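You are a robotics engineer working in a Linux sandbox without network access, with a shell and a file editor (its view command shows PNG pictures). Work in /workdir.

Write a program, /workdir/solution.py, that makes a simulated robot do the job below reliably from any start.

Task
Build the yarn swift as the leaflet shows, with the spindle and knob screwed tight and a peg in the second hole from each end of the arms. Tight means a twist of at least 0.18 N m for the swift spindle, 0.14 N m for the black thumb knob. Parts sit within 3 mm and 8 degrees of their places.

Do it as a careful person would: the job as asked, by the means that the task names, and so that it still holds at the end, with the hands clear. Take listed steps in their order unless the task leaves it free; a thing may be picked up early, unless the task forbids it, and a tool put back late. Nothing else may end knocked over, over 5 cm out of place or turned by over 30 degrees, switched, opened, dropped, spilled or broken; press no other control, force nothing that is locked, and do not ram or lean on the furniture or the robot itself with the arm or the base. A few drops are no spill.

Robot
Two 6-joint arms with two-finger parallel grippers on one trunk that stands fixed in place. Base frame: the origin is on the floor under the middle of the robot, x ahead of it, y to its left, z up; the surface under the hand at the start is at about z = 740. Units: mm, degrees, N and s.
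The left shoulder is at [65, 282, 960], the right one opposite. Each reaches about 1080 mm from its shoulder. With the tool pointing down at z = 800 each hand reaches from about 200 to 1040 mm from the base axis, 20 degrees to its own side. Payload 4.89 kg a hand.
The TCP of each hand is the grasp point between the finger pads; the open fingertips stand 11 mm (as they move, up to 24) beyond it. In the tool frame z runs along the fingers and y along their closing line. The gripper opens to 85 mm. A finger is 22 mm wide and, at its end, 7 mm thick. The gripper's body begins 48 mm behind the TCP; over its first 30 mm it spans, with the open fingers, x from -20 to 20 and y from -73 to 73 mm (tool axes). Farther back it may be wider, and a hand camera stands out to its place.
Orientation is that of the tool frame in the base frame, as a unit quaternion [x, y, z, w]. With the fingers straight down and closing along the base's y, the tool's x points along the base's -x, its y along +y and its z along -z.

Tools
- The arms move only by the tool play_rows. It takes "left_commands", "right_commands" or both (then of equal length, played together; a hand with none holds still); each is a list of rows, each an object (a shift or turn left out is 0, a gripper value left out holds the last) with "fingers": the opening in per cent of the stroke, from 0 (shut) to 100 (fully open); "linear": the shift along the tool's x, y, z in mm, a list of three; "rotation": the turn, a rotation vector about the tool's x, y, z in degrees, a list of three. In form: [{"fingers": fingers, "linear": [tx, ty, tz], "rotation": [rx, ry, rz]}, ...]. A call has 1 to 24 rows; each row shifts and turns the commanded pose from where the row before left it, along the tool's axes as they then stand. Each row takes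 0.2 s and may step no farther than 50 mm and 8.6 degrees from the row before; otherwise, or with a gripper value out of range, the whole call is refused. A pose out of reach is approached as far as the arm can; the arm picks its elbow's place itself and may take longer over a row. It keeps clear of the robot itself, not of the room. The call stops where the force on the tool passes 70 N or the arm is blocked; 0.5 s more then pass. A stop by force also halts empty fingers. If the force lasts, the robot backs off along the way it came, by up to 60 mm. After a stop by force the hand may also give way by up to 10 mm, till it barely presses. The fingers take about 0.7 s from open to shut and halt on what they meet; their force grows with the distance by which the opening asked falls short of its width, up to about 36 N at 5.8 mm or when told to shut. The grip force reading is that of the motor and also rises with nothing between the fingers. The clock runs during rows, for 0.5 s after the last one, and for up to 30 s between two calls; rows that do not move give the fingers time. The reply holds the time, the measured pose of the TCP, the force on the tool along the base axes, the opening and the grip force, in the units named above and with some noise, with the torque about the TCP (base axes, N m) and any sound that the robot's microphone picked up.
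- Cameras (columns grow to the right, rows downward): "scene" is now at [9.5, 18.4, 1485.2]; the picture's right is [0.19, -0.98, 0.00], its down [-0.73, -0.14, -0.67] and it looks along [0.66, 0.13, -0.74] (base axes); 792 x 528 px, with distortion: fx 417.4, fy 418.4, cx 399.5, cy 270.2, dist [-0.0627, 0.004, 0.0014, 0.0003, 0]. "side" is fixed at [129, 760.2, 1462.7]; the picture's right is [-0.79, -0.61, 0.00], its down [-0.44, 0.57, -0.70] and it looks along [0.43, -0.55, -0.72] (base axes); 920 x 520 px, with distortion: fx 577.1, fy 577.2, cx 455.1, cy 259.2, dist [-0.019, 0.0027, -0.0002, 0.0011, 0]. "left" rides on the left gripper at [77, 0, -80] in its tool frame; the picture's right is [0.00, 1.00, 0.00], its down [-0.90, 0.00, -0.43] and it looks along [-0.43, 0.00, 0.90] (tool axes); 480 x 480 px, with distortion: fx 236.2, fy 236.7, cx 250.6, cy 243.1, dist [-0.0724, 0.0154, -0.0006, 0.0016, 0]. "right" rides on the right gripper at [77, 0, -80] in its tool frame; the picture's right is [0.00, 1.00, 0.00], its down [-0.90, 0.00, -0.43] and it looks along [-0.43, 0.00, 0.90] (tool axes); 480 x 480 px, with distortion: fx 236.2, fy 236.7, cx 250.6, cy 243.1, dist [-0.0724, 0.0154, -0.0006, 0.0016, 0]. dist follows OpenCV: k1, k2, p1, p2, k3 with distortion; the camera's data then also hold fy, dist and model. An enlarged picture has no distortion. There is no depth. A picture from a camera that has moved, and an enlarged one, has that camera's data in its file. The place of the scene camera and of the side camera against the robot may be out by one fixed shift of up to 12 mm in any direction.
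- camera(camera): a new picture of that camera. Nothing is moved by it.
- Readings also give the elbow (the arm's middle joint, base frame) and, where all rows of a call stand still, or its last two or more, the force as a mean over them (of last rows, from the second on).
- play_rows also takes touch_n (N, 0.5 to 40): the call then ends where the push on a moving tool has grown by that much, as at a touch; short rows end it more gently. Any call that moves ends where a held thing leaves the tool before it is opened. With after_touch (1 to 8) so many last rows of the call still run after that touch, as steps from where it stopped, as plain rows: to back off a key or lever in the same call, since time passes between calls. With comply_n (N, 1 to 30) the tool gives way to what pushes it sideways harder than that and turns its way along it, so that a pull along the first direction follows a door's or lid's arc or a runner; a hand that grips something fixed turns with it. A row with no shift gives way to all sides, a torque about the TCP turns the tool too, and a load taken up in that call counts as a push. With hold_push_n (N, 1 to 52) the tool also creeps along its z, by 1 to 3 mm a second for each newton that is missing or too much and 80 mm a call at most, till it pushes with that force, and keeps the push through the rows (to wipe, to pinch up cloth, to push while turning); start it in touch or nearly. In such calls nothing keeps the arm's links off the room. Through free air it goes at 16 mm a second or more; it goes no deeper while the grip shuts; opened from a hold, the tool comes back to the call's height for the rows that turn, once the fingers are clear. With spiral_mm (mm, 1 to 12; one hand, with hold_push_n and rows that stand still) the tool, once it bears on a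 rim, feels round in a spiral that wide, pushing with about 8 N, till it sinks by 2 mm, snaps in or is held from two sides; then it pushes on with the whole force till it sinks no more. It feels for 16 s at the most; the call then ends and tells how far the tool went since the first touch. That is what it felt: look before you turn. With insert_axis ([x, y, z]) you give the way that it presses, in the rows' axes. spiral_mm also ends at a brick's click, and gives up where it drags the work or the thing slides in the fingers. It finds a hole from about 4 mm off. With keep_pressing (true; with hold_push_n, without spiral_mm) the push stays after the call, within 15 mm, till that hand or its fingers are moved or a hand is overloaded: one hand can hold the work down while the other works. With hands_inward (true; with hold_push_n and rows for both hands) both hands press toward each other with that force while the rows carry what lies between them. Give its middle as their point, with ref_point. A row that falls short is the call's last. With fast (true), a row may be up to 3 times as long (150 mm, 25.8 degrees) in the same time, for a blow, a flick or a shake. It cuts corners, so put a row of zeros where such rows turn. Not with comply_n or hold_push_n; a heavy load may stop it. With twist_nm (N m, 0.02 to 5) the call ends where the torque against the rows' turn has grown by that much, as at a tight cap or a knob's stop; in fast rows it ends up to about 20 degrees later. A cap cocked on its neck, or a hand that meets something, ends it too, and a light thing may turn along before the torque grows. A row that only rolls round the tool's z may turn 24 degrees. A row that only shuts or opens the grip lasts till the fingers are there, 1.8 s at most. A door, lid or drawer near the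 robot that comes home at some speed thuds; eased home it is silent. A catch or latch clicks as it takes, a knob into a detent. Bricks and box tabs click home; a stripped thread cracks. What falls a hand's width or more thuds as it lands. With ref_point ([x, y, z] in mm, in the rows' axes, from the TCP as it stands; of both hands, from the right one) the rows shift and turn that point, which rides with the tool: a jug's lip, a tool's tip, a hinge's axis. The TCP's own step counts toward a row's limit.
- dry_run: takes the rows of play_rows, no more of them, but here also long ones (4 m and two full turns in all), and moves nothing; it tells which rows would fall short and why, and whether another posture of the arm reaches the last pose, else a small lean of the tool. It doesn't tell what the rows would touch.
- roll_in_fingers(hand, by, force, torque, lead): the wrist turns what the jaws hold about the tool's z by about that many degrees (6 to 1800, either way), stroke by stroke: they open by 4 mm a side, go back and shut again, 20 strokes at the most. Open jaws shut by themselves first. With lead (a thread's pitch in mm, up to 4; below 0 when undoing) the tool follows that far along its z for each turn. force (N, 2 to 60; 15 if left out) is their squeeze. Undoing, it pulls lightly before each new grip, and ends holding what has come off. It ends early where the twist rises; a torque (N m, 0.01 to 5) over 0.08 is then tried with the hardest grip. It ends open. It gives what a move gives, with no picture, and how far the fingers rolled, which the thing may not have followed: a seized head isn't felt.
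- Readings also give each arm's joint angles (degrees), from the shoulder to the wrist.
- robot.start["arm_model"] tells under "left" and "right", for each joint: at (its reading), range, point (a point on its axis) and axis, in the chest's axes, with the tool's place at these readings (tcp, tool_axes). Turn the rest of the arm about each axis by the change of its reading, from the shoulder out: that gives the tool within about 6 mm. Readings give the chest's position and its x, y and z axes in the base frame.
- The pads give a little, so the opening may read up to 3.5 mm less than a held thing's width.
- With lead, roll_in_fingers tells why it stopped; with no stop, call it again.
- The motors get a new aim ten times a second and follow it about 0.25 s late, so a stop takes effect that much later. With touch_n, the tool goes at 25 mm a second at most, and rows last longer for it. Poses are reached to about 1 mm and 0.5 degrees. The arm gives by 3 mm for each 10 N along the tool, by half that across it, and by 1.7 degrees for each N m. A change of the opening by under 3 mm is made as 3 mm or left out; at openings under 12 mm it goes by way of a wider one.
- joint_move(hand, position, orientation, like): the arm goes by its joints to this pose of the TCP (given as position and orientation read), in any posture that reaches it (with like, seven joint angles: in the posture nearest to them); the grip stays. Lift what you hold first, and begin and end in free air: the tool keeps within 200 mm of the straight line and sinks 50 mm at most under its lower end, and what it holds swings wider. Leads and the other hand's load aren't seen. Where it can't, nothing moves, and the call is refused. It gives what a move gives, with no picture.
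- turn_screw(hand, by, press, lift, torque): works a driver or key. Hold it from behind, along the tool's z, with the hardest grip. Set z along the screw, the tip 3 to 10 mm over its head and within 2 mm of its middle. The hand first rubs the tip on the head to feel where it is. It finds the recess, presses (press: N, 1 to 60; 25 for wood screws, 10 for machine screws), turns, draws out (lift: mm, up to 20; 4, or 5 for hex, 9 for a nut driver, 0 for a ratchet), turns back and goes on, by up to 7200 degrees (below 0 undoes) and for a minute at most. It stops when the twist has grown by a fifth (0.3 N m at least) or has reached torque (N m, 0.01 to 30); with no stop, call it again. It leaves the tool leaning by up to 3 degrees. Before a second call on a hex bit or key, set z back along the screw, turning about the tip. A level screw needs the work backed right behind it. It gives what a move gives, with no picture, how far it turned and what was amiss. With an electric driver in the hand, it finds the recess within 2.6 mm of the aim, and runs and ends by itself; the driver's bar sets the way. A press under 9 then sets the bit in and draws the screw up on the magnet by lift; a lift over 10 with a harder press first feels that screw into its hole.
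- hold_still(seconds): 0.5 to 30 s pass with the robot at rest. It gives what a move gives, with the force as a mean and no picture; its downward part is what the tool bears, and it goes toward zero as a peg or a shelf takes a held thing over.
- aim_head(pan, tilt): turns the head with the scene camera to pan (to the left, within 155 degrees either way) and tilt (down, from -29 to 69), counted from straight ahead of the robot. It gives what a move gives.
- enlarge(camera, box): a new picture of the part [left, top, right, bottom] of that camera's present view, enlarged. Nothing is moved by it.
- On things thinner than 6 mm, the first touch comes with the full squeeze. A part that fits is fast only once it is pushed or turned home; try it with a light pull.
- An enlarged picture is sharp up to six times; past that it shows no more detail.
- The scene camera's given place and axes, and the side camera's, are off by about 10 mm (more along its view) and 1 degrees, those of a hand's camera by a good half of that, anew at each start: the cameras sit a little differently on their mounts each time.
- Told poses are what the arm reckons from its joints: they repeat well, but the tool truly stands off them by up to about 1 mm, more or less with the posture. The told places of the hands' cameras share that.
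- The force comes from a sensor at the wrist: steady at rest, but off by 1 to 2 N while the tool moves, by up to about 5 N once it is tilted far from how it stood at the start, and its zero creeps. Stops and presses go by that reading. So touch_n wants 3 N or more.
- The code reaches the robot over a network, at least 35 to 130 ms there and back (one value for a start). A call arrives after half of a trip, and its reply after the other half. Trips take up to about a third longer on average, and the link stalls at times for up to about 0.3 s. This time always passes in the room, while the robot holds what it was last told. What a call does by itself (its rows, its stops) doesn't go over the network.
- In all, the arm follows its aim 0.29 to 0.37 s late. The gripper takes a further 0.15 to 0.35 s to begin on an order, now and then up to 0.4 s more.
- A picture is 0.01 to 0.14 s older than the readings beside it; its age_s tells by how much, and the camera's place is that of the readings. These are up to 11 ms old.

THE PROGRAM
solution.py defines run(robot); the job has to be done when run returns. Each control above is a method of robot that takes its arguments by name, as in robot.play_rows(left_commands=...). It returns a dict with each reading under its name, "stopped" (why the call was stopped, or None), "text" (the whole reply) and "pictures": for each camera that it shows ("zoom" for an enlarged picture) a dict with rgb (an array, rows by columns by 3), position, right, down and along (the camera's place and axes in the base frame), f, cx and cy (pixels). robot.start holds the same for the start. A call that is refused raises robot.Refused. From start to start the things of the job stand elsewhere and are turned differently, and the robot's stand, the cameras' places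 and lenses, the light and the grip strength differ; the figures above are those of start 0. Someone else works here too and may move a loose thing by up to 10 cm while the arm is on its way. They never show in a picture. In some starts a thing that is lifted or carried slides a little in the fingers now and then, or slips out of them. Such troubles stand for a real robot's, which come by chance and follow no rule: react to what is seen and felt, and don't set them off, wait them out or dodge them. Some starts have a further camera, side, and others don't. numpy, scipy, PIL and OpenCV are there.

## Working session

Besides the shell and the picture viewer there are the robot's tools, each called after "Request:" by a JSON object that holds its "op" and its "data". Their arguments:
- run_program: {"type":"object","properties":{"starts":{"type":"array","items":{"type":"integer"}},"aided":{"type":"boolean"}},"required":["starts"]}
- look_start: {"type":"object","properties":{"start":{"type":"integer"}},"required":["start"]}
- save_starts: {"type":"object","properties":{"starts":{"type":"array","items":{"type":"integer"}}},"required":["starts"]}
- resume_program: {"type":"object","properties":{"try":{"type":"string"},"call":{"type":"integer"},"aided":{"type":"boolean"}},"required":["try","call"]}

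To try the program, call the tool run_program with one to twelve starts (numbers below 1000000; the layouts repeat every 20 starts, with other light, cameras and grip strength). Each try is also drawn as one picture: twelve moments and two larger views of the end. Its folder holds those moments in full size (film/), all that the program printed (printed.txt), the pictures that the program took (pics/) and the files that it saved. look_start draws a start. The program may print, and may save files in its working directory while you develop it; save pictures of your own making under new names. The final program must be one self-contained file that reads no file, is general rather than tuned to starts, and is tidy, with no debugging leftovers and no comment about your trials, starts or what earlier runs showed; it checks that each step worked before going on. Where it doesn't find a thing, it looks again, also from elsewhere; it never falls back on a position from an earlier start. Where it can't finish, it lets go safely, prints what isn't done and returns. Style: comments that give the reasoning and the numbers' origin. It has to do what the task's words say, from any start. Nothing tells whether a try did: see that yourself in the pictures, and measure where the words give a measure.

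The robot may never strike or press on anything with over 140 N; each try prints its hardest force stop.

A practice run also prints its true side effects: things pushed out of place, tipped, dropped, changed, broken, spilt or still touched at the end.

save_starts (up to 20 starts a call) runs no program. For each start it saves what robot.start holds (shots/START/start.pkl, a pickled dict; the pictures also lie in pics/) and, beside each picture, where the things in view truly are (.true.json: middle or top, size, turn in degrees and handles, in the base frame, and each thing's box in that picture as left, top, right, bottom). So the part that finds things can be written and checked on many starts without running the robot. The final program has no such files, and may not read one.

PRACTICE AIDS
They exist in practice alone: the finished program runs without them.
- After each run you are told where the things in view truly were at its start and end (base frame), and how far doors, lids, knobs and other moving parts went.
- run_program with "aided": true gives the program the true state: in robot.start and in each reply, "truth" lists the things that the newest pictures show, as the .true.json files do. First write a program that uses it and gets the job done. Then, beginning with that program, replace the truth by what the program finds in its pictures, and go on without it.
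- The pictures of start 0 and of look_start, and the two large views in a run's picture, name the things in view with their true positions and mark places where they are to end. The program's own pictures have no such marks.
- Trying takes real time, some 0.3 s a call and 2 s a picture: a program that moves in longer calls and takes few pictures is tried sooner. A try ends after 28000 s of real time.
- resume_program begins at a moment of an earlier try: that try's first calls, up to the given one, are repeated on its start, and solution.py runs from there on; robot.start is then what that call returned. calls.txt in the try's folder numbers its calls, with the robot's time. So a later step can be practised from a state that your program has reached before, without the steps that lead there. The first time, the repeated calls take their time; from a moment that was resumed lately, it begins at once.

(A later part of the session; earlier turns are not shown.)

```bash
cd /workdir && cat src/d_hand.py src/e_bench.py
```

```text
# --------------------------------------------------------------------- hands

STROKE = 85.0  # full opening of the fingers


def reach(opening):
    """How far the fingertips stand beyond the TCP; they swing on 57 mm links."""
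    return 24.1 - 57.15 + np.sqrt(57.15 ** 2 - (opening / 2 - 6) ** 2)


def hand_boxes(opening):
    """The gripper as boxes (x from, x to, |y| up to, z up to) in the tool frame."""
    half, tip = opening / 2, reach(opening)
    return [(-11, 11, half + 7, tip),        # pads, and what they close on
            (-11, 11, half + 13, tip - 7),   # their carriers
            (-15, 15, half + 34, tip - 42),  # knuckles
            (-20, 20, 73, -45),              # body
            (-54, 98, 22, -76),              # cable block and camera
            (-36, 36, 40, -95),              # flange
            (-70, 70, 70, -180)]             # wrist


def clearance(tool, boxes, points):
    """Least distance of any point from the boxes; below 0 where they overlap."""
    x, y, z = tool.inverse().points(points).T
    return min(np.max([x0 - x, x - x1, np.abs(y) - y1, z - z1], axis=0).min() for x0, x1, y1, z1 in boxes)


def yaw_of(tool):
    return heading(-tool.R[:, 0])


def backed(tool, distance):
    return tool.shifted(-tool.axis * distance)


def between(start, end, step, swing=8.0):
    """Poses along the straight way from start to end.

    The yaw runs through 0 and never through 180, where the wrist's last joint
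    has its limit.  8 degrees a row stays under the 8.6 that a row may turn.
    """
    yaws = yaw_of(start), yaw_of(end)
    leans = [turn(-Z * yaw) @ pose.R for yaw, pose in zip(yaws, (start, end))]
    change = turn_of(leans[0].T @ leans[1])
    count = int(np.ceil(max(np.linalg.norm(end.p - start.p) / step,
                            (np.linalg.norm(change) + abs(yaws[1] - yaws[0])) / swing, 1)))
    return [Pose(start.p + (end.p - start.p) * k,
                 turn(Z * (yaws[0] + (yaws[1] - yaws[0]) * k)) @ leans[0] @ turn(change * k))
            for k in np.linspace(0, 1, count + 1)]


def rows_along(poses):
    steps = [a.inverse() @ b for a, b in zip(poses, poses[1:])]
    return [{"linear": step.p.tolist(), "rotation": turn_of(step.R).tolist()} for step in steps]


class Hand:
    """One arm with its gripper and camera."""

    def __init__(self, robot, side):
        self.robot, self.side = robot, side
        self.outward = 1 if side == "left" else -1
        self.base = np.array([60.0, 420.0 * self.outward, 960.0])  # where the arm's first two axes meet
        self.mount = np.zeros(6)
        self.part = self.held = None  # what it holds, and that part's pose in the tool frame
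        self.origin = None            # where that part lay, and the yaw at which it was taken
        self.read(robot.hold_still(seconds=0.5))
        self.lens = self.view()
        self.eye = self.pose.inverse() @ self.lens.told

    def read(self, reply):
        self.pose = Pose(np.array(reply[self.side + "_position"], float),
                         Rotation.from_quat(reply[self.side + "_orientation"]).as_matrix())
        self.width = float(reply[self.side + "_width"])
        self.force = np.array(reply[self.side + "_contact_force"], float)
        self.torque = np.array(reply[self.side + "_torque"], float)

    def play(self, rows, **options):
        """Plays rows; tells whether the touch or twist that was asked for ended them."""
        for k in range(0, len(rows), 24):
            reply = self.robot.play_rows(**{self.side + "_commands": rows[k:k + 24]}, **options)
            self.read(reply)
            why = reply["stopped"]
            if self.part and (self.width < 3 or why and "left the tool" in why):
                name, self.part = self.part.name, None
                raise Slipped(f"the {name} slipped out of the fingers")
            if why and ("touch_n" in options or "twist_nm" in options):
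                return True
            if why:
                raise Trouble(f"the {self.side} arm {why}")
        return False

    def go(self, target, step=None, **options):
        step = step or (30.0 if self.part else 45.0)
        return self.play(rows_along(between(self.pose, target, step)), **options)

    def settle(self, target):
        """Goes to a pose, and corrects for the millimetre that a move lands off."""
        for _ in range(3):
            self.go(target, 10.0)
            if np.linalg.norm(self.pose.p - target.p) < 0.6:
                return
        if np.linalg.norm(self.pose.p - target.p) > 2.5:
            raise Trouble(f"the {self.side} arm cannot reach its pose")

    def bring(self, point, step, **options):
        """Shifts the held part's origin to a point, the tool's axes as they are."""
        return self.go(self.pose.shifted(point - self.load.p), step, **options)

    @property
    def load(self):
        return self.pose @ self.held

    def overreach(self, tool):
        """The level shift by which a pose lies too far out; zero if it is in reach.

        From the arm's model: two links of 817 mm in all, one of 100 that stands
        133 to the side, and the wrist 242 behind the TCP.  The links are taken
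        27 mm shorter, so that the arm is never quite stretched.
        """
        way = backed(tool, 242).p - self.base
        limit = np.hypot(np.sqrt(max(805 ** 2 - way[2] ** 2, 0)) + 85, 133)
        way[2] = 0
        return unit(way) * max(np.linalg.norm(way) - limit, 0)

    def swing(self, centre, angle, sink=0.0):
        """Rows that turn the tool about the vertical through `centre`, sinking meanwhile."""
        shares = np.linspace(0, 1, int(np.ceil(abs(angle) / 8)) + 1)
        local = self.pose.shifted(-centre)
        return rows_along([upright(centre - Z * sink * k, angle * k) @ local for k in shares])

    def roll(self, yaw):
        """Rows that roll a downward tool to that yaw; such rows may turn 24 degrees."""
        angle = yaw_of(self.pose) - yaw
        count = int(np.ceil(abs(angle) / 23)) or 1
        return [{"rotation": [0, 0, angle / count]}] * count

    def open(self, opening=STROKE):
        self.part = None
        self.play([{"fingers": min(100.0, 100 * opening / STROKE)}])

    def shut(self):
        self.play([{"fingers": 0}])

    def view(self, at=None, size=None):
        """A whole picture, or an enlarged one about `size` mm wide round a point."""
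        if at is None:
            return View(self.robot.camera(camera=self.side)["pictures"][self.side], self.mount)
        q = (self.pose @ self.eye @ Pose(self.mount[:3], turn(self.mount[3:]))).inverse().points(at)
        side = self.lens.rgb.shape[0]
        # Past six times, an enlargement shows nothing more.
        half = np.clip(self.lens.focal[0] * size / max(q[2], 1.0), side / 6, side - 2) / 2
        u, v = np.clip(self.lens.pixels(q), half, side - half)
        box = [int(u - half), int(v - half), int(u + half), int(v + half)]
        return View(self.robot.enlarge(camera=self.side, box=box)["pictures"]["zoom"], self.mount)

    def view_of(self, part, pose):
        """A picture that suits the part: whole for a bar, enlarged otherwise."""
        if not part.round:
            return self.view()
        return self.view(pose.points(Z * part.height * 0.6), 60 + part.length * (1.0 if pose.tilt > 45 else 0.5))

    def boxes(self):
        """The gripper's boxes, and one round what it holds."""
        boxes = hand_boxes(self.width)
        if self.part:
            x, y, z = self.held.points(self.part.body()).T
            boxes.append((x.min(), x.max(), np.abs(y).max(), z.max()))
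        return boxes

    def holding_pose(self, goal, yaw):
        """The tool pose that puts the held part at `goal`, the tool's yaw near `yaw`.

        A round part may be spun about its axis at will, a bar by half turns.
        """
        spin = wrap(heading(goal.R.T @ turn(Z * yaw) @ Y) - heading(self.held.R.T @ Y))
        spin = spin if self.part.round else 180 * round(spin / 180)
        return goal @ upright((0, 0, 0), spin) @ self.held.inverse()

    def measure_grip(self):
        """Measures how the part sits in the fingers; it can slide and pivot on the pads."""
        part, pads = self.part, backed(self.pose, 8 - reach(self.width))
        view = self.view(self.load.points(Z * 62), 125) if part.tall else self.view_of(part, self.load)
        # One view confuses the tool's x with its z; what slides does so mainly downward.
        spread = (2.5 if part.round else 1.5, 2, 7, 2.5, 9, 0 if part.round else 1.5)
        pose, quality = fit(part.bare, [view], self.load, spread, pads, effort=5000)
        if quality < 0.4 or np.linalg.norm(pose.p - self.load.p) > 5:
            wide = fit(part.bare, [view], self.load, np.multiply(spread, (3, 1, 2.3, 1, 2, 1)), pads, effort=20000)
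            pose, quality = wide if wide[1] > quality + 0.04 else (pose, quality)
        if quality < 0.25:
            raise Trouble(f"the {part.name} does not sit in the fingers as it should")
        self.held = self.pose.inverse() @ pose


# ------------------------------------------------------- finding and picking

BARS = (NOTCHED_FOOT, CROSS_FOOT, PALE_ARM, DARK_ARM)
SMALL = (SPINDLE, PEG, SPACER, RING, WASHER, KNOB)
TOPPLING = (SPINDLE, PEG, SPACER, KNOB)  # these can come to rest on their sides
BOARD = 6.0     # thickness of the parts boards
SOCKETED = 7.0  # height at which spindle and pegs stand in their sockets
GOOD = 0.33     # least quality of a true fit; clutter reaches about 0.25
LIKELY = 0.27   # in a whole picture a true part has a merit of 0.3 to 0.8 ...
POSSIBLE = 0.15  # ... and less only in shadow or half hidden

# Width at the place gripped, and heights of the fingertips above the part's
# underside, the best first.  Flat parts are taken nearly to the ground, since
# they may slide; spindle and pegs so that their tops stay clear of the palm.
GRIPS = {NOTCHED_FOOT: (40, (4, 11)), CROSS_FOOT: (40, (4, 11)),
         PALE_ARM: (34, (2.5, 7, 10)), DARK_ARM: (34, (2.5, 7, 10)),
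         SPACER: (34, (6,)), RING: (42, (1.5,)), WASHER: (24, (1.5,)), KNOB: (30, (4,)),
         SPINDLE: (8, (50,)), PEG: (15.5, (46,))}
# A bar is held just beside its notch (half a notch 20.5, half a finger 11 and
# 4.5 to spare), which leaves its middle hole in plain view of the camera.
BESIDE_NOTCH = 36.0
# A lying part is taken at this pitch and stands after a quarter turn, at -38.
# Both keep the hand and its camera 25 mm or more over the table.
SLANT = 52.0


def on_side(part, centre, direction):
    """The pose of a round part that lies with its top toward `direction`."""
    return Pose(centre, turn(Z * direction) @ turn(Y * 90)).moved(-Z * part.height / 2)


def room_in(free, cell):
    """For each cell of a map, its distance from the nearest one that is not free."""
    free = cv2.morphologyEx(free.astype(np.uint8), cv2.MORPH_CLOSE, np.ones((3, 3)))
    free[[0, -1]] = free[:, [0, -1]] = 0
    return cv2.distanceTransform(free, cv2.DIST_L2, 5) * cell


class Bench:
    """Knows where the things on the table are, and fetches them."""

    CELL = 4.0
    GROUND = np.stack(np.meshgrid(np.arange(250, 1050, CELL), np.arange(-750, 650, CELL), [TABLE],
                                  indexing="ij"), axis=-1)[:, :, 0]

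    def __init__(self, robot):
        self.left, self.right = Hand(robot, "left"), Hand(robot, "right")
        self.loose = {part: [] for part in BARS + SMALL}  # last seen poses
        self.built = {}    # parts in the swift
        self.pegs = {}     # pegs in the swift, by hole
        self.sockets = []  # the sockets that have been emptied
        self.lost = {}     # the places over which parts left the fingers unplanned

    def hand_for(self, part):
        return self.right if part.round else self.left

    def fixed(self):
        """What stays where it is, as (part, pose)."""
        return (list(self.built.items()) + [(PEG, pose) for pose in self.pegs.values()]
                + [(SOCKET, pose) for pose in self.sockets])

    def things(self):
        return self.fixed() + [(part, pose) for part, poses in self.loose.items() for pose in poses]

    # ---- moving about

    def obstacles(self, but=None):
        return np.vstack([pose.points(part.body()) for part, pose in self.things() if pose is not but] + [[0, 0, 0]])

    def travel(self, hand, target):
        """Up, across and down, no higher than it takes to clear all by 12 mm."""
        points, boxes = self.obstacles(), hand.boxes()

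        def clear(start, end):
            return all(clearance(pose, boxes, points) > 12 for pose in between(start, end, 15.0))

        if not clear(hand.pose, target):
            for z in max(hand.pose.p[2], target.p[2]) + np.arange(0, 300, 10):
                start, end = (Pose(at_height(pose.p, z), pose.R) for pose in (hand.pose, target))
                if clear(start, end):
                    break
            for pose, low in ((start, hand.pose), (end, target)):
                if z > low.p[2] + 1:
                    hand.go(pose)
        hand.go(target)

    def hover(self, hand, target):
        """Travels to a pose for looking, drawn within reach and raised until it is clear."""
        points, boxes = self.obstacles(), hand.boxes()
        target = target.shifted(-hand.overreach(target))
        while clearance(target, boxes, points) < 14:
            target = target.shifted(Z * 5)
        self.travel(hand, target)

    def park(self, hand):
        """Out to its own side, above everything, and out of the other's way."""
        self.travel(hand, Pose(np.array([450.0, hand.outward * 480, TABLE + 270]), downward()))

    # ---- finding

    def survey(self, hand, place):
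        """Looks down from `place` and notes the loose parts that this hand deals with."""
        hand.open()
        self.hover(hand, Pose(np.array(place, float), downward()))
        view, seen = hand.view(), {}
        for part, pose in self.fixed():
            view.blank(part, pose)
        for part in SMALL if hand is self.right else BARS:
            if part in self.built:
                continue
            level = TABLE + (SOCKETED if part.tall else BOARD / 2) + part.height / 2
            spread = (4, 4, 0, 0, 0, 0) if part.tall else (4, 4, 4, 15, 15, 0) if part.round else (8, 6, 6, 0, 3, 3)
            seen[part] = self.sift(part, spot(part, view, level, spread, count=8 if part in (PEG, KNOB) else 4))
            likely = [pose for merit, pose in seen[part] if merit > LIKELY]
            if likely:
                self.loose[part] = likely[:4 - len(self.pegs) if part is PEG else 1]
        return view, seen

    def sift(self, part, sightings):
        """Drops faint sightings, and those of a knob that are really of a black socket."""
        sockets = self.sockets + self.loose[PEG] + self.loose[SPINDLE] if part is KNOB else []
        return [(merit, pose) for merit, pose in sightings if merit > POSSIBLE
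                and all(np.linalg.norm((middle(part, pose).p - socket.p)[:2]) > 21 for socket in sockets)]
< truncated lines 320-339 >
...camera sees from 20 degrees behind the vertical to 37 ahead, so the
        hand stands short of the farthest part.
        """
        if part in self.lost:
            yield at_height(self.lost[part], TABLE + 330)
        known = np.array([pose.p for other in (SMALL if part.round else BARS) for pose in self.loose[other]])
        if len(known):
            far, centre = known[:, 0].max(), (known.min(0) + known.max(0)) / 2
            if part.round:
                yield min(far - 105, centre[0] + 40), centre[1], TABLE + 330
            else:
                yield centre[0], centre[1], TABLE + 400
        for x, y, z in ((600, 250, 440), (520, 450, 340), (720, 400, 340), (720, 100, 340),
                        (520, 100, 340), (600, -100, 400), (480, -180, 340), (720, -180, 340)):
            yield x, hand.outward * y, TABLE + z

    def stereo(self, hand, part, guess):
        """Two pictures from either side of a part, 130 mm apart."""
        yaw = 0.0 if part.round else wrap(guess.yaw, 180)
        standing = part.tall and guess.tilt < 45
        top = guess.points(Z * part.height) if standing else middle(part, guess).p + Z * 10
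        sides = [top + turn(Z * yaw) @ [30, side, 70 if standing else 120] for side in (65, -65)]
        views = []
        for place in sorted(sides, key=lambda p: np.linalg.norm(p - hand.pose.p)):
            self.hover(hand, Pose(place, downward(yaw)))
            views.append(hand.view_of(part, guess))
        return views

    def inspect(self, hand, part, guess, fallen=False):
        """The pose of a loose part from close by, or None if it is not there."""
        views, centre = self.stereo(hand, part, guess), middle(part, guess).p
        level = upright(centre - Z * part.height / 2, guess.yaw)
        fits = []
        if part.tall and guess.tilt < 45:
            fits.append(fit(part, views, level, (10, 10, 9, 0, 0, 0)))
        elif not part.tall:  # it may lean over a board's edge: a disc by up to 25 degrees
            spread = (12, 12, 8, 30, 30, 0) if part.round else (10, 10, 9, 15, 5, 4)
            fits.append(fit(part, views, level, spread, effort=5000))
            if fallen and guess.tilt < 45:
                fits += [fit(part, views, guess, np.add(spread, (4, 4, 14, 0, 0, 0)), effort=15000) for _ in range(3)]
        if fallen and part in TOPPLING and (guess.tilt > 45 or not part.tall):
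            for offset in (0, 180, 0, 180) if part.tall else range(0, 360, 45):
                way = on_side(part, centre, heading(guess.axis) + offset)
                spread = (16, 12, 16, 10, 20, 0) if part.tall else (12, 12, 12, 28, 15, 0)
                fits.append(fit(part.bare, views, way, spread, middle(part, way), effort=8000))
        pose, quality = max(fits, key=lambda pair: pair[1])
        if quality < GOOD:
            return None
        if fallen and part is KNOB and pose.tilt < 45:
            top = about_middle(part, pose, X * 180)
            if fit(KNOB_BORE, views, top, (2, 2, 2, 0, 0, 0), effort=300)[1] > 0.55:
                return top
        # The way it must be resting tells its height better than the pictures do.
        height = pose.p[2] - TABLE
        if pose.tilt < (8 if part.round else 2.5) and height < SOCKETED + 3:
            rest = 0 if height < BOARD / 2 else SOCKETED if part.tall else BOARD
            return upright(at_height(pose.points(Z * part.height), TABLE + rest), pose.yaw)
        return pose

    def note_loose(self, part, pose):
        others = [other for other in self.loose[part] if part is PEG and np.linalg.norm(other.p - pose.p) > 25]
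        self.loose[part] = [pose] + others

    def find(self, part):
        """Looks for a part from one place after another, the likeliest sightings first."""
        hand, empty = self.hand_for(part), []
        for number, place in enumerate(self.lookouts(hand, part)):
            fallen = part in self.lost or number >= 2
            view, seen = self.survey(hand, place)
            sightings = [(merit, pose) for merit, pose in seen[part] if merit > (POSSIBLE if fallen else LIKELY)]
            if part is PEG:  # those nearest the swift first, while there is room beside it
                sightings = [(merit + (2 + pose.p[1] / 300) * (merit > 0.45), pose) for merit, pose in sightings]
            if fallen:
                sightings += self.spot_fallen(part, view)
            tries = 0
            for _, guess in sorted(sightings, key=lambda pair: -pair[0]):
                centre = middle(part, guess).p
                if tries == 3 or any(np.linalg.norm(centre - p) < 12 for p in empty):
                    continue
                pose = self.inspect(hand, part, guess, fallen)
                if pose:
                    self.note_loose(part, pose)
                    return pose
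                empty.append(centre)
                tries += 1
        raise GiveUp(f"the {part.name} is nowhere to be seen")

    def calibrate(self, hand, foot):
        """Finds the camera's mounting error from six views of the foot's hole.

        Turning the hand separates a shift of the camera from the hole's place;
        pitching it and changing the distance separate a turn from a shift.
        """
        notch = Z * NOTCHED_FOOT.height / 2
        hand.open()
        self.hover(hand, Pose(foot.points(notch) + [50, 0, 230], downward()))
        foot, quality = fit(NOTCHED_FOOT, [hand.view()], foot, (30, 30, 0, 0, 0, 6), effort=6000)
        if quality < GOOD:
            raise Trouble("the notched foot is not where it was")
        hole, height, views, marks = foot.points(notch), foot.points(notch)[2], [], []
        for yaw, pitch, offset in ((0, 0, (50, 0, 230)), (0, 20, (100, 70, 150)), (0, -20, (-40, -70, 150)),
                                   (-50, 0, (40, 0, 140)), (55, 0, (10, 0, 140)), (110, 0, (60, 0, 140))):
            yaw *= -hand.outward
            self.hover(hand, Pose(hole + turn(Z * yaw) @ offset, downward(yaw, pitch)))
            view = hand.view(hole, 90)
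            mark, _ = fit(FOOT_HOLE, [view], upright(hole), (24, 24, 0, 0, 0, 0), effort=5000)
            mark, quality = fit(FOOT_HOLE, [view], mark, (2, 2, 12, 0, 0, 0), Pose(mark.p, view.camera.R), effort=300)
            if quality < 0.55:
                raise Trouble("the foot's hole was not seen")
            views.append(view)
            marks.append(np.array(view.project(mark.p)))
            hand.mount, hole, misses = solve_mount(views, marks, height)
        # A foot that lay still leaves 0.1 to 0.6 mm.
        if misses.max() > 1.2:
            hand.mount = np.zeros(6)
            raise Trouble("the foot moved while the camera was calibrated")
        return upright(at_height(hole, height) - notch, foot.yaw)

    # ---- picking

    def standing_grasps(self, part, pose, lean=0.0):
        """Ways to take a part that is the right way up, as (cost, pose of the fingertips, margin).

        lean is the least angle by which the fingers are to point away from the camera.
        """
        width, levels = GRIPS[part]
        if part.round:
            pitches = (-lean, -lean - 10) if part.tall else (0, 10, -10, 20, -20)
            ways = [(abs(pitch + lean) / 6, Z * 0, yaw, pitch) for yaw in range(-180, 180, 10) for pitch in pitches]
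            margins = (9,) if part.tall else (8, 5)
        else:
            ways = [(0.0, turn(Z * yaw) @ X * BESIDE_NOTCH, yaw, 0) for yaw in (0, 180)]
            margins = (6, 4, 2.5)
        for cost, place, yaw, pitch in ways:
            for level in levels:
                # Pitched fingers dip one corner, so they are held that much higher.
                tips = pose @ Pose(place + Z * (level + 11 * np.sin(np.radians(abs(pitch)))), downward(yaw, pitch))
                corners = tips.points([[x, y * (width / 2 + 12), 0] for x in (-11, 11) for y in (-1, 1)])
                if corners[:, 2].min() > TABLE + 0.7:
                    for margin in margins:
                        yield cost + (level - levels[0]) / 3 + (margins[0] - margin) / 3, tips, margin

    def fallen_grasps(self, part, pose, slanted):
        """Ways to take a round part on its side or its head: slanted, or else from above."""
        floor = max(pose.points(part.body())[:, 2].min(), TABLE)
        # Along a spindle or peg, the first stretch leaves its lower end in view.
        stations = (60, 72, 50, 84) if part.tall else (part.height / 2,)
        direction = heading(pose.axis)
        yaws = range(-120, 121, 15) if pose.tilt > 135 else (direction,) if slanted else (direction, direction + 180)
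        for rank, station in enumerate(stations):
            for yaw in yaws:
                for pitch in (SLANT,) if slanted else (0, 15, -15):
                    tips = backed(Pose(pose.points(Z * station), downward(yaw, pitch)), -1.5 if slanted else -7)
                    dip = tips.p[2] - 11 * np.sin(np.radians(abs(pitch))) - floor
                    for margin in (8, 4):
                        yield rank + abs(pitch) / 15 + (8 - margin) / 3, tips.shifted(Z * max(1.2 - dip, 0)), margin

    def plan_grasp(self, part, pose, grasps):
        """The plainest grasp in reach with room round the hand, as (tool pose, opening)."""
        hand, width, points = self.hand_for(part), GRIPS[part][0], self.obstacles(but=pose)
        points = points[(np.linalg.norm(points - pose.p, axis=1) < 350) | (points[:, 2] == 0)]
        enough, options = 8.0 if part.round else 3.0, []
        for cost, tips, margin in grasps:
            tool, opening = backed(tips, reach(width)), width + 2 * margin
            if abs(yaw_of(tool)) <= 125:
                room = min(clearance(tool, hand_boxes(opening), points), enough)
                cost += abs(yaw_of(tool)) / 60 + np.linalg.norm(hand.overreach(tool)) / 3
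                options.append((1.5 * room - cost, tool, opening))
        if not options:
            raise Trouble(f"the {part.name} lies so that it cannot be taken")
        return max(options, key=lambda option: option[0])[1:]

    def pick(self, part, pose, grasps):
        hand, standing = self.hand_for(part), pose.tilt < 45
        tool, opening = self.plan_grasp(part, pose, grasps)
        # The hand first stops with its fingertips 16 mm over the part ...
        top = pose.points(part.body())[:, 2].max()
        approach = (top + 16 - tool.points(Z * reach(opening))[2]) / -tool.axis[2]
        hand.open(opening)
        self.travel(hand, backed(tool, approach))
        # ... and looks once more, in case the part has been moved meanwhile.
        seen, quality = fit(part if standing else part.bare, [hand.view_of(part, pose)], pose,
                            (5, 5, 0, 0, 0, 0 if part.round and standing else 2),
                            upright(middle(part, pose).p), effort=1000)
        if quality < GOOD:
            raise Trouble(f"the {part.name} is no longer where it was seen")
        tool = seen @ pose.inverse() @ tool
        hand.settle(backed(tool, approach))
        if hand.go(backed(tool, 7), 5.0, touch_n=6) or hand.go(tool, 1.5, touch_n=6):
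            # A stop just short is at the board, on which the part then rests as well.
            if np.linalg.norm(hand.pose.p - tool.p) > (4 if standing else 7):
                hand.go(backed(tool, approach))
                raise Trouble(f"the fingers met something beside the {part.name}")
        hand.shut()
        if abs(hand.width - GRIPS[part][0]) > 3:
            hand.open(opening)
            hand.go(backed(tool, approach))
            raise Trouble(f"the fingers missed the {part.name}")
        hand.part, hand.held, hand.origin = part, hand.pose.inverse() @ seen, (seen, yaw_of(tool))
        self.loose[part] = [other for other in self.loose[part] if other is not pose]
        if part.tall and standing and abs(pose.p[2] - TABLE - SOCKETED) < 0.1:
            self.sockets.append(upright(at_height(pose.p, TABLE + BOARD)))
        else:
            self.lost.pop(part, None)
        hand.go(hand.pose.shifted(Z * (40 if standing else 80)), 10.0)

    def let_go(self, hand):
        """Opens the fingers and draws them off the part."""
        part = hand.part
        top = hand.load.points(part.body())[:, 2].max()
        hand.open(max(part.width, hand.width) + 14)
        hand.go(hand.pose.shifted(Z * max(20, top + 42 - hand.pose.p[2])), 20.0)

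    def set_down(self, hand, goal, yaw):
        """Sets the held part on the ground at `goal`, and lets go."""
        tool = hand.holding_pose(goal, yaw)
        self.travel(hand, tool.shifted(Z * 30))
        if not hand.go(tool.shifted(Z * 9), 5.0, touch_n=5):
            hand.go(tool.shifted(-Z * 4), 1.0, touch_n=4)
        self.let_go(hand)

    def clear_place(self):
        """A flat, bare place right of the swift, with nothing tall where a slanted hand goes."""
        wish = self.built[NOTCHED_FOOT].p + [-30, -330, 0]
        view, _ = self.survey(self.right, at_height(wish, TABLE + 330))
        tall = self.obstacles()
        tall = tall[tall[:, 2] > TABLE + 35][::8]
        options = []
        for surface, ground in (("table", self.GROUND), ("board", self.GROUND + Z * BOARD)):
            room = room_in(look_up(view.mask(surface), view.project(ground)) > 0.5, self.CELL)
            for place, space in zip(ground[room > 25], room[room > 25]):
                way = tall - place
                blocked = ((np.abs(way[:, 0]) < 90) & (way[:, 1] > -260) & (way[:, 1] < 90)).any()
                options.append((min(space, 70) - 0.08 * np.linalg.norm(place - wish) - 100 * blocked, place))
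        if not options:
            raise Trouble("there is no room to lay a part down")
        return max(options, key=lambda option: option[0])[1]

    def fetch(self, part, lean):
        """Takes up a part so that it can be held upright.

        One that has fallen over is laid in a clear place with its top to the
        right, taken there at a slant and given a quarter turn.  One that is on
        its head takes two such turns.
        """
        hand, place = self.hand_for(part), None
        for _ in range(6):
            pose = self.find(part)
            if pose.tilt < 45:
                self.pick(part, pose, self.standing_grasps(part, pose, lean))
                return
            if place is None:
                place = self.clear_place()
                self.note_loose(part, pose)
            lying = on_side(part, place + Z * part.width / 2, -90)
            ready = np.linalg.norm(pose.p - lying.p) < 60 and pose.axis @ lying.axis > 0.85
            self.pick(part, pose, self.fallen_grasps(part, pose, ready or pose.tilt > 135))
            if ready and part.tall:
                return
            if ready:
                self.set_down(hand, upright(place), 0.0)
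            else:
                self.set_down(hand, lying, -90.0 if hand.held.axis[0] < 0 else 90.0)
            self.lost[part] = place
        raise Trouble(f"the {part.name} cannot be stood up")
```

```bash
cd /workdir && cat src/f_job.py
```

```text
# ------------------------------------------------------------------ building

# Heights of the parts' undersides in the finished swift: sums of the parts'
# heights, the half-laps sharing one level.
SEATS = {part: TABLE + height for part, height in (
    (NOTCHED_FOOT, 0), (CROSS_FOOT, 0), (SPINDLE, 2), (SPACER, 40), (RING, 62),
    (PALE_ARM, 71), (DARK_ARM, 71), (WASHER, 89), (KNOB, 99), (PEG, 73))}
FEET_TOP, ARMS_TOP, ROD_TOP = TABLE + 24, TABLE + 89, TABLE + 110

# How each part goes in, in heights of its underside: where it meets the swift,
# where it is safely engaged and would fall home by itself, and how low it is
# carried.  mark is the feature aimed at, and touch the force that ends the way.
Way = namedtuple("Way", "mouth engaged end mark touch")
WAYS = {part: Way(ROD_TOP, ROD_TOP - 8, SEATS[part], ROD_TIP, 5) for part in (SPACER, RING, PALE_ARM, WASHER)}
WAYS[CROSS_FOOT] = Way(FEET_TOP, FEET_TOP - 15, SEATS[CROSS_FOOT], None, 5)
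WAYS[DARK_ARM] = Way(ROD_TOP, ROD_TOP - 17, SEATS[DARK_ARM], ROD_TIP, 5)  # its bore begins 9 up, over its notch
WAYS[SPINDLE] = Way(FEET_TOP, FEET_TOP - 7, SEATS[SPINDLE] + 5, FOOT_HOLE, 4)
WAYS[KNOB] = Way(ROD_TOP, ROD_TOP - 1.5, SEATS[KNOB] + 6.5, ROD_TIP, 4)
# The arms rock under a single newton at their ends, too little to be felt, and
# throw out the other pegs as they spring back.  So a peg is let go in the mouth.
WAYS[PEG] = Way(ARMS_TOP, ARMS_TOP - 2.5, ARMS_TOP - 4, PEG_HOLE, 3)

# Both threads (M6 and M8) take six turns.  The twist aimed at is twice the
# task's figure, since the wrist's reading has 0.05 N m of noise.  The base holds
# 0.034 N m on the table for each newton of weight and press, which sets the press.
Thread = namedtuple("Thread", "pitch needed press")
THREADS = {SPINDLE: Thread(1.0, 0.18, 10.0), KNOB: Thread(1.25, 0.14, 5.0)}
TURNS = 6
STROKE_YAWS = 145.0, -120.0  # keeps the last joint inside its range of 175 either way


class Builder(Bench):
    """Puts the swift together."""

    stuck = None  # the pose of a part that has stopped short on the swift

    # ---- the place to build on

    def choose_site(self):
        """The place on the bare table with the most room for the cross of arms."""
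        foot = self.loose[NOTCHED_FOOT][0]
        view, _ = self.survey(self.left, (min(foot.p[0], 650) - 20, foot.p[1], TABLE + 400))
        free = look_up(view.mask("table"), view.project(self.GROUND)) > 0.5
        # The foot's own place counts as free, with the strip that its height hides.
        u, v, _ = np.moveaxis(np.abs(foot.inverse().points(self.GROUND)), 2, 0)
        free |= (u < NOTCHED_FOOT.length / 2 + 18) & (v < NOTCHED_FOOT.width / 2 + 16)
        # Lying diagonally, the cross needs the least width between the boards.
        span = int(PALE_ARM.length / 2 / np.sqrt(2) / self.CELL)
        cross = np.eye(2 * span + 1, dtype=np.uint8)
        room = cv2.erode(room_in(free, self.CELL), cross | cross[::-1])
        # 25 mm of room is a must and 60 is plenty; in between, room is traded
        # for the right hand's reach, which ends near 880.
        far = np.linalg.norm((self.GROUND - self.right.base)[..., :2], axis=-1)
        merit = (3 * np.minimum(room, 25) + 0.3 * np.minimum(room, 60) + 0.05 * room
                 - 0.5 * np.maximum(far - 800, 0) - 0.06 * np.linalg.norm(self.GROUND - [520, 0, TABLE], axis=-1))
        best = np.unravel_index(merit.argmax(), merit.shape)
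        if room[best] < 15:
            raise Trouble("there is no room on the table to build")
        return self.GROUND[best]

    def give_way(self, hand):
        """Moves the other hand aside.  The left one waits where it sees the swift from the side."""
        if hand is self.left:
            self.park(self.right)
        else:
            axes, camera = downward(-90, -33), self.built[NOTCHED_FOOT].p + [0, 450, 330]
            self.travel(self.left, Pose(camera - axes @ self.left.eye.p, axes))

    # ---- the swift so far

    def note(self, part, pose):
        """Records a part in the swift; all the others share its axis."""
        self.built[part] = pose
        for other, known in self.built.items():
            self.built[other] = Pose(at_height(pose.p, known.p[2]), known.R)

    def check(self, hand, part, spread=8.0, spin=8.0):
        """Measures a part of the swift again in its seat; tells whether it is there."""
        known = self.built[part]
        pose, quality = fit(part, [hand.view_of(part, known)], known,
                            (spread, spread, 0, 0, 0, 0 if part.round else spin), effort=int(300 * spread))
        if quality > GOOD:
            self.note(part, pose)
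        return quality > GOOD

    def look_over(self, hand, part):
        """Looks at a part of the swift from above, and from farther if it has shifted."""
        for height, spread, spin in ((110, 8, 8), (220, 30, 45)):
            self.hover(hand, Pose(self.built[part].points(Z * part.height) + [45, 0, height], downward()))
            if self.check(hand, part, spread, spin):
                return True
        return False

    def is_seated(self, part, seat, slack=3.0):
        """Whether two views show a part in its seat; if so, it is recorded there."""
        hand, lean = self.hand_for(part), 0 if part.round else 6
        self.built[part] = seat
        for _ in range(2):
            known = self.built[part].shifted(Z * 3)
            pose, quality = fit(part, self.stereo(hand, part, known), known,
                                (8, 8, 11, lean, lean, lean), effort=6000)
            if quality > GOOD or not self.look_over(hand, part):
                break
        del self.built[part]
        if quality <= GOOD:
            return False
        askew = not part.round and abs(wrap(pose.yaw - seat.yaw, 180)) > 4.5
        if abs(pose.p[2] - seat.p[2]) > slack or pose.tilt > 3.5 or askew:
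            self.stuck = pose
            return False
        self.note(part, upright(at_height(pose.p, seat.p[2]), pose.yaw))
        return True

    # ---- setting parts in

    def watch(self, hole, mark):
        """Measures the lower end of a held spindle or peg from the side.

        The hand's own camera cannot tell a tilt toward itself from a slide.  The
        left camera can; it is first lined up on the hole, which cancels its errors.
        """
        hand, side = self.right, self.left.view(hole.p + Z * 30, 110)
        seen, quality = fit(mark, [side], hole, (6, 6, 0, 0, 0, 0), Pose(hole.p, side.camera.R), effort=1500)
        if quality > 0.45:
            side.camera = side.camera.shifted(hole.p - seen.p)
            pose, quality = fit(hand.part.lower_end(42), [side], hand.load, (7, 0, 9, 0, 6, 0),
                                Pose(hand.load.p, hand.pose.R), effort=6000)
            if quality > 0.4:
                hand.held = hand.pose.inverse() @ pose

    def aim(self, hand, below, goal):
        """The held part's pose in the mouth, from a last look; None if the swift has shifted."""
        part, way = hand.part, WAYS[hand.part]
        hand.measure_grip()
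        if not part.tall and not self.check(hand, below):
            return None
        mouth = Pose(at_height(goal().p, way.mouth), goal().R)
        if way.mark:
            spread = 6 if part.tall else 2.5
            seen, quality = fit(way.mark, [hand.view(mouth.p, 60)], mouth, (spread, spread, 0, 0, 0, 0), effort=1200)
            if quality < 0.5:
                return None if part.tall else mouth
            mouth = seen
            if part.tall:
                self.watch(mouth, way.mark)
        return mouth

    def insert(self, part, below, goal, yaw=0.0):
        """Lowers the held part toward goal(), which is reckoned from the part `below`."""
        hand, way = self.hand_for(part), WAYS[part]
        # A disc or a bar is first held to one side, where it does not hide its target.
        aside = turn(Z * yaw) @ ([0, 0, 0] if part.tall else [45, 0, 0] if part.round else [0, 55, 0])
        # Should it meet the rim, it tries round about; the first steps lie
        # along the tool's x, in which the camera judges the part least well.
        for dx, dy, spin in ((0, 0, 0), (0, 0, 0), (1.7, 0, 1), (-1.7, 0, -1), (0, 1.7, 0), (0, -1.7, 0),
                             (3.4, 0, 2), (-3.4, 0, -2)):
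            over = Pose(at_height(goal().p, way.mouth + 25) + aside, goal().R)
            self.hover(hand, hand.holding_pose(over, yaw))
            mouth = self.aim(hand, below, goal)
            if mouth is None:
                if not self.look_over(hand, below):
                    raise GiveUp(f"the {below.name} is no longer in its place")
                continue
            mouth = mouth.shifted(turn(Z * yaw) @ [dx, dy, 0]) @ upright((0, 0, 0), spin)
            hand.go(hand.holding_pose(mouth.shifted(Z * 15), yaw))
            # Each short move takes out what the one before landed off to the side.
            for height in (11, 8, 5, 3, 1.5) if part.tall else (10, 7, 5):
                hand.bring(mouth.p + Z * height, 5.0)
            # Slowly through the mouth and onto the seat; a disc goes faster in between.
            for z, step in ((way.mouth - 6, 1.2), (way.end + 4, 4.0 if part.round else 1.2), (way.end, 1.0)):
                z = max(z, way.end)
                if hand.load.p[2] > z + 0.8 and hand.bring(at_height(mouth.p, z), step, touch_n=way.touch):
                    break
            if hand.load.p[2] < way.engaged:
                return
            print(f"the {part.name} stopped {hand.load.p[2] - way.end:.0f} mm short; trying again")
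            hand.bring(at_height(hand.load.p, way.mouth + 14), 3.0)
        raise Trouble(f"the {part.name} does not go in")

    def attempt(self, part, place, is_there, lean=0.0):
        """Fetches a part, places it and looks for it in its place, anew after any trouble."""
        hand = self.hand_for(part)
        for _ in range(8):
            stuck, self.stuck, carried = self.stuck, None, False
            try:
                if stuck:
                    self.pick(part, stuck, self.standing_grasps(part, stuck, lean))
                else:
                    self.fetch(part, lean)
                carried = True
                place()
            except Trouble as trouble:
                print(f"{trouble}; starting this step again")
                if isinstance(trouble, Slipped):
                    self.lost[part] = hand.pose.p
                self.stuck = stuck if not carried and not isinstance(trouble, Slipped) and stuck else None
                self.recover(hand)
            if carried:
                spot_ = hand.pose.p
                if is_there():
                    return
                print(f"the {part.name} is not in its place")
                self.lost.setdefault(part, spot_)
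        raise GiveUp(f"the {part.name} could not be fitted")

    def recover(self, hand):
        """Puts back what the hand still holds, and raises the hand."""
        part = hand.part
        try:
            if part:
                hand.go(hand.pose.shifted(Z * 15), 5.0)
                self.set_down(hand, *hand.origin)
                self.note_loose(part, hand.origin[0])
        except Trouble as trouble:
            print(trouble)
        hand.open(hand.width + 14)
        hand.go(Pose(at_height(hand.pose.p, max(hand.pose.p[2], TABLE + 230)), hand.pose.R), 20.0)

    def retry(self, action):
        for _ in range(4):
            try:
                return action()
            except Trouble as trouble:
                print(f"{trouble}; trying again")
                last = trouble
        raise GiveUp(str(last))

    # ---- screwing

    def run_down(self, part, turns):
        """Spins a screw down in strokes of the wrist until it seats, in about that many turns.

        The twist stop of 0.07 N m lies under the 0.1 at which the thin rod slips
        in the fingers.
        """
        hand, pitch, (width, (level,)) = self.right, THREADS[part].pitch, GRIPS[part]

        def grip(turned):
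            z = SEATS[part] + pitch * max(turns - turned, 0) + level + reach(width)
            return Pose(at_height(self.built[part].p, z), downward(yaw_of(hand.pose)))

        hand.open(width + 20)
        self.travel(hand, Pose(at_height(self.built[part].p, ROD_TOP + 60), downward()))
        if hand.go(grip(0), 4.0, touch_n=6):
            raise Trouble(f"the fingers cannot get round the {part.name}")
        turned = 0.0
        while turned < turns + 1.5:
            hand.go(grip(turned), 5.0)
            hand.play(hand.roll(STROKE_YAWS[0]) + [{}, {"fingers": 0}])
            if abs(hand.width - width) > 3:
                raise Trouble(f"the {part.name} is not between the fingers")
            # Half a millimetre more than the thread's lead keeps about 2 N on it.
            stopped = hand.play([{"linear": [0, 0, 0.75 * pitch + 0.5]}] + hand.roll(STROKE_YAWS[1]), twist_nm=0.07)
            turned += max(STROKE_YAWS[0] - yaw_of(hand.pose), 120) / 360
            hand.open(width + 12)
            if stopped and turned > turns - 1.5:
                break
        self.lift_off()

    def lift_off(self):
        """Raises the open right hand over the rod and turns it back."""
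        hand = self.right
        hand.go(Pose(at_height(hand.pose.p, ROD_TOP + 55), hand.pose.R), 20.0)
        hand.go(Pose(hand.pose.p, downward(yaw_of(hand.pose))))
        hand.play(hand.roll(0.0))

    def tighten(self, part):
        """Twists a seated screw tight while pressing the base down; returns the twist."""
        hand, thread, known = self.right, THREADS[part], self.built[part]
        if part is SPINDLE:
            # By its knurled collar; the hand leans so that the rod passes the palm.
            # The fingers' lower corners are then 3.5 mm over the feet.
            width, centre, pitch, inset, give = 25.2, known.points(Z * 36), -25, 6.5, 1.5
        else:
            width, centre, pitch, inset, give = 30, known.points(Z * 10), 0, 6.0, 3.0
        tool = backed(Pose(centre, downward(90, pitch)), reach(width) - inset)
        hand.open(width + 16)
        self.travel(hand, Pose(at_height(tool.p, ROD_TOP + 45), tool.R))
        hand.settle(tool.shifted(Z * 20))
        if hand.go(tool, 3.0, touch_n=6):
            raise Trouble(f"the fingers cannot get round the {part.name}")
        rest = []
        for _ in range(4):
            hand.play([{}] * 3)
            rest.append((hand.force, hand.torque))
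        force, torque = np.mean(rest, axis=0)
        hand.shut()
        twists, best, total = [0.0, 0.0], 0.0, 0.0
        # Weak fingers slip round before the aim is reached; then half as much again will do.
        while best < (2.0 if total < 60 else 1.5) * thread.needed and total < 130:
            missing = np.clip(thread.press - (hand.force - force)[2], -6, 8)
            # Slipping fingers creep down, and must not come to rub on what lies below.
            missing = missing if hand.pose.p[2] > tool.p[2] - give else min(missing, 0)
            # The arm yields 0.3 mm a newton along the tool and half that across it.
            press = {"linear": (np.array([0.15, 0.15, 0.3]) * (hand.pose.R.T @ (-Z * missing))).tolist()}
            angle = 0 if missing > 4 and len(twists) < 5 else 3 if max(twists[-2:]) > 0.1 else 6
            hand.play([press] + (hand.swing(centre, -angle) if angle else []) + [{}] * 3)
            lever = np.cross(hand.pose.p - centre, hand.force - force) / 1000
            twists.append(float((hand.torque - torque + lever)[2]))
            best, total = max(best, np.mean(twists[-3:])), total + angle
        hand.go(hand.pose.shifted(Z * 0.3))
        hand.open(width + 16)
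        self.lift_off()
        return best

    # ---- the leaflet's steps

    def lay_foot(self):
        """The notched foot goes to a clear place, notch up; it also serves to calibrate the cameras."""
        hand = self.left
        self.survey(self.right, (600, -250, TABLE + 440))
        self.park(self.right)
        self.retry(lambda: self.calibrate(hand, self.find(NOTCHED_FOOT)))
        self.find(NOTCHED_FOOT)
        site = self.retry(self.choose_site)

        def place():
            yaw = 45.0 if yaw_of(hand.pose) > 0 else -45.0
            # Across first and round afterward, so that its ends sweep over bare table.
            self.travel(hand, hand.pose.shifted((site - hand.load.p) * [1, 1, 0]))
            hand.measure_grip()
            self.set_down(hand, upright(site, yaw), yaw)

        def is_there():
            seated = self.is_seated(NOTCHED_FOOT, upright(site, 45.0 if hand.origin[1] > 0 else -45.0))
            if seated and np.linalg.norm(self.built[NOTCHED_FOOT].p - site) > 10:
                del self.built[NOTCHED_FOOT]
            return NOTCHED_FOOT in self.built

        self.attempt(NOTCHED_FOOT, place, is_there)
        self.give_way(self.right)
        self.note(NOTCHED_FOOT, self.retry(lambda: self.calibrate(self.right, self.built[NOTCHED_FOOT])))

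    def stack(self, part, below, along=None, across=0.0):
        """Sets a part onto the swift; a bar lies along or across the bar `along`."""
        def goal():
            return upright(at_height(self.built[below].p, SEATS[part]), self.built[along].yaw + across if along else 0)

        def place():
            self.insert(part, below, goal, 0.0 if part.round else wrap(goal().yaw, 180))
            self.let_go(self.hand_for(part))

        self.attempt(part, place, lambda: self.is_seated(part, goal()))

    def screw_in(self, part, below):
        hand, thread = self.right, THREADS[part]

        def home():
            return upright(at_height(self.built[below].p, SEATS[part]))

        def place():
            # The spindle is held square to the left camera; the knob so that a long stroke follows.
            self.insert(part, below, home, 0.0 if part is SPINDLE else 120.0)
            # The thread is started before letting go, by a short stroke if the hand is slanted.
            angle = -45 if hand.pose.tilt < 155 else STROKE_YAWS[1] - yaw_of(hand.pose)
            hand.play(hand.swing(hand.load.p, angle, sink=0.5 - thread.pitch * angle / 240), twist_nm=0.3)
            self.let_go(hand)
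            self.lift_off()

        turns = TURNS - 0.5
        self.attempt(part, place, lambda: self.is_seated(part, home().shifted(Z * turns * thread.pitch), slack=5.0))
        self.note(part, upright(at_height(self.built[part].p, SEATS[part])))
        for _ in range(5):
            try:
                self.run_down(part, turns)
                turns = 2.0
                twist = self.tighten(part) if self.look_over(hand, part) else 0.0
                if twist > 1.4 * thread.needed and self.is_seated(part, home()):
                    print(f"the {part.name} is tight at {twist:.2f} N m")
                    return
                print(f"the {part.name} is not tight yet")
            except Trouble as trouble:
                print(f"{trouble}; trying again")
                self.recover(hand)
            self.built.setdefault(part, home())
            self.stuck = None
            self.look_over(hand, part)
        raise GiveUp(f"the {part.name} does not come tight")

    def hole(self, arm, end):
        return upright(at_height(self.built[arm].points(X * end * SECOND_HOLE), SEATS[PEG]))

    def peg_is_in(self, arm, end):
        """Whether the left camera sees a peg standing down in that hole; if so, it is recorded."""
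        hole = self.hole(arm, end)
        view = self.left.view(hole.points(Z * 65), 150)
        pose, quality = fit(PEG, [view], hole, (7, 18, 0, 0, 0, 5), Pose(hole.p, view.camera.R), effort=4000)
        self.pegs.pop((arm, end), None)
        # One that hangs in the mouth stands 13 mm higher; the camera errs by up to 4.
        if quality > 0.4 and pose.p[2] - hole.p[2] < 6:
            self.pegs[arm, end] = hole
        elif quality > 0.4:
            self.stuck = hole.shifted(Z * 13)
        return (arm, end) in self.pegs

    def set_peg(self, arm, end):
        hand = self.right
        # For a hole beyond the reach of an upright hand the fingers point outward.
        tool = Pose(self.hole(arm, end).p + Z * 125, downward())
        excess = np.linalg.norm(hand.overreach(tool))
        lean = min(np.degrees(excess / 200), 32.0)
        yaw = heading(tool.p - hand.base) if excess else 0.0

        def place():
            self.insert(PEG, arm, lambda: self.hole(arm, end), yaw)
            self.let_go(hand)

        self.attempt(PEG, place, lambda: self.peg_is_in(arm, end), lean)

    def set_pegs(self):
        """The holes farthest from the pegs' board come first, so that no peg is passed over."""
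        if not (self.look_over(self.right, DARK_ARM) and self.look_over(self.right, PALE_ARM)):
            raise GiveUp("the arms are no longer in their place")
        holes = [(arm, end) for arm in (PALE_ARM, DARK_ARM) for end in (1, -1)]
        holes.sort(key=lambda hole: -self.hole(*hole).p @ [0.3, 1, 0])
        for _ in range(4):
            for hole in holes:
                if hole not in self.pegs and not self.peg_is_in(*hole):
                    self.set_peg(*hole)
            if not self.look_over(self.right, PALE_ARM) or not self.look_over(self.right, DARK_ARM):
                print("the arms are hard to see; going by where they were")
            self.park(self.right)
            if all([self.peg_is_in(*hole) for hole in holes]):
                return
            self.stuck, self.lost[PEG] = None, self.built[KNOB].p
        raise GiveUp("not all pegs stay in their holes")

    def steps(self):
        return [("lay the notched foot", self.left, self.lay_foot),
                ("fit the cross foot", self.left, lambda: self.stack(CROSS_FOOT, NOTCHED_FOOT, NOTCHED_FOOT, 90)),
                ("screw in the spindle", self.right, lambda: self.screw_in(SPINDLE, CROSS_FOOT)),
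                ("slide on the spacer", self.right, lambda: self.stack(SPACER, SPINDLE)),
                ("slide on the nylon ring", self.right, lambda: self.stack(RING, SPACER)),
                ("slide on the pale arm", self.left, lambda: self.stack(PALE_ARM, RING, NOTCHED_FOOT)),
                ("fit the dark arm", self.left, lambda: self.stack(DARK_ARM, PALE_ARM, PALE_ARM, 90)),
                ("slide on the washer", self.right, lambda: self.stack(WASHER, DARK_ARM)),
                ("screw on the knob", self.right, lambda: self.screw_in(KNOB, WASHER)),
                ("set the four pegs", self.right, self.set_pegs)]


def run(robot):
    builder = Builder(robot)
    steps = builder.steps()
    for number, (name, hand, step) in enumerate(steps):
        try:
            builder.give_way(hand)
            step()
            print(f"done: {name}")
        except (GiveUp, Trouble, robot.Refused) as reason:
            print(f"stopped, because {reason}")
            print("not done: " + "; ".join(later[0] for later in steps[number:]))
            break
    for hand in (builder.right, builder.left):
        try:
            builder.recover(hand)
            builder.park(hand)
        except (Trouble, robot.Refused) as reason:
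            print(f"the {hand.side} hand stays where it is, because {reason}")
```

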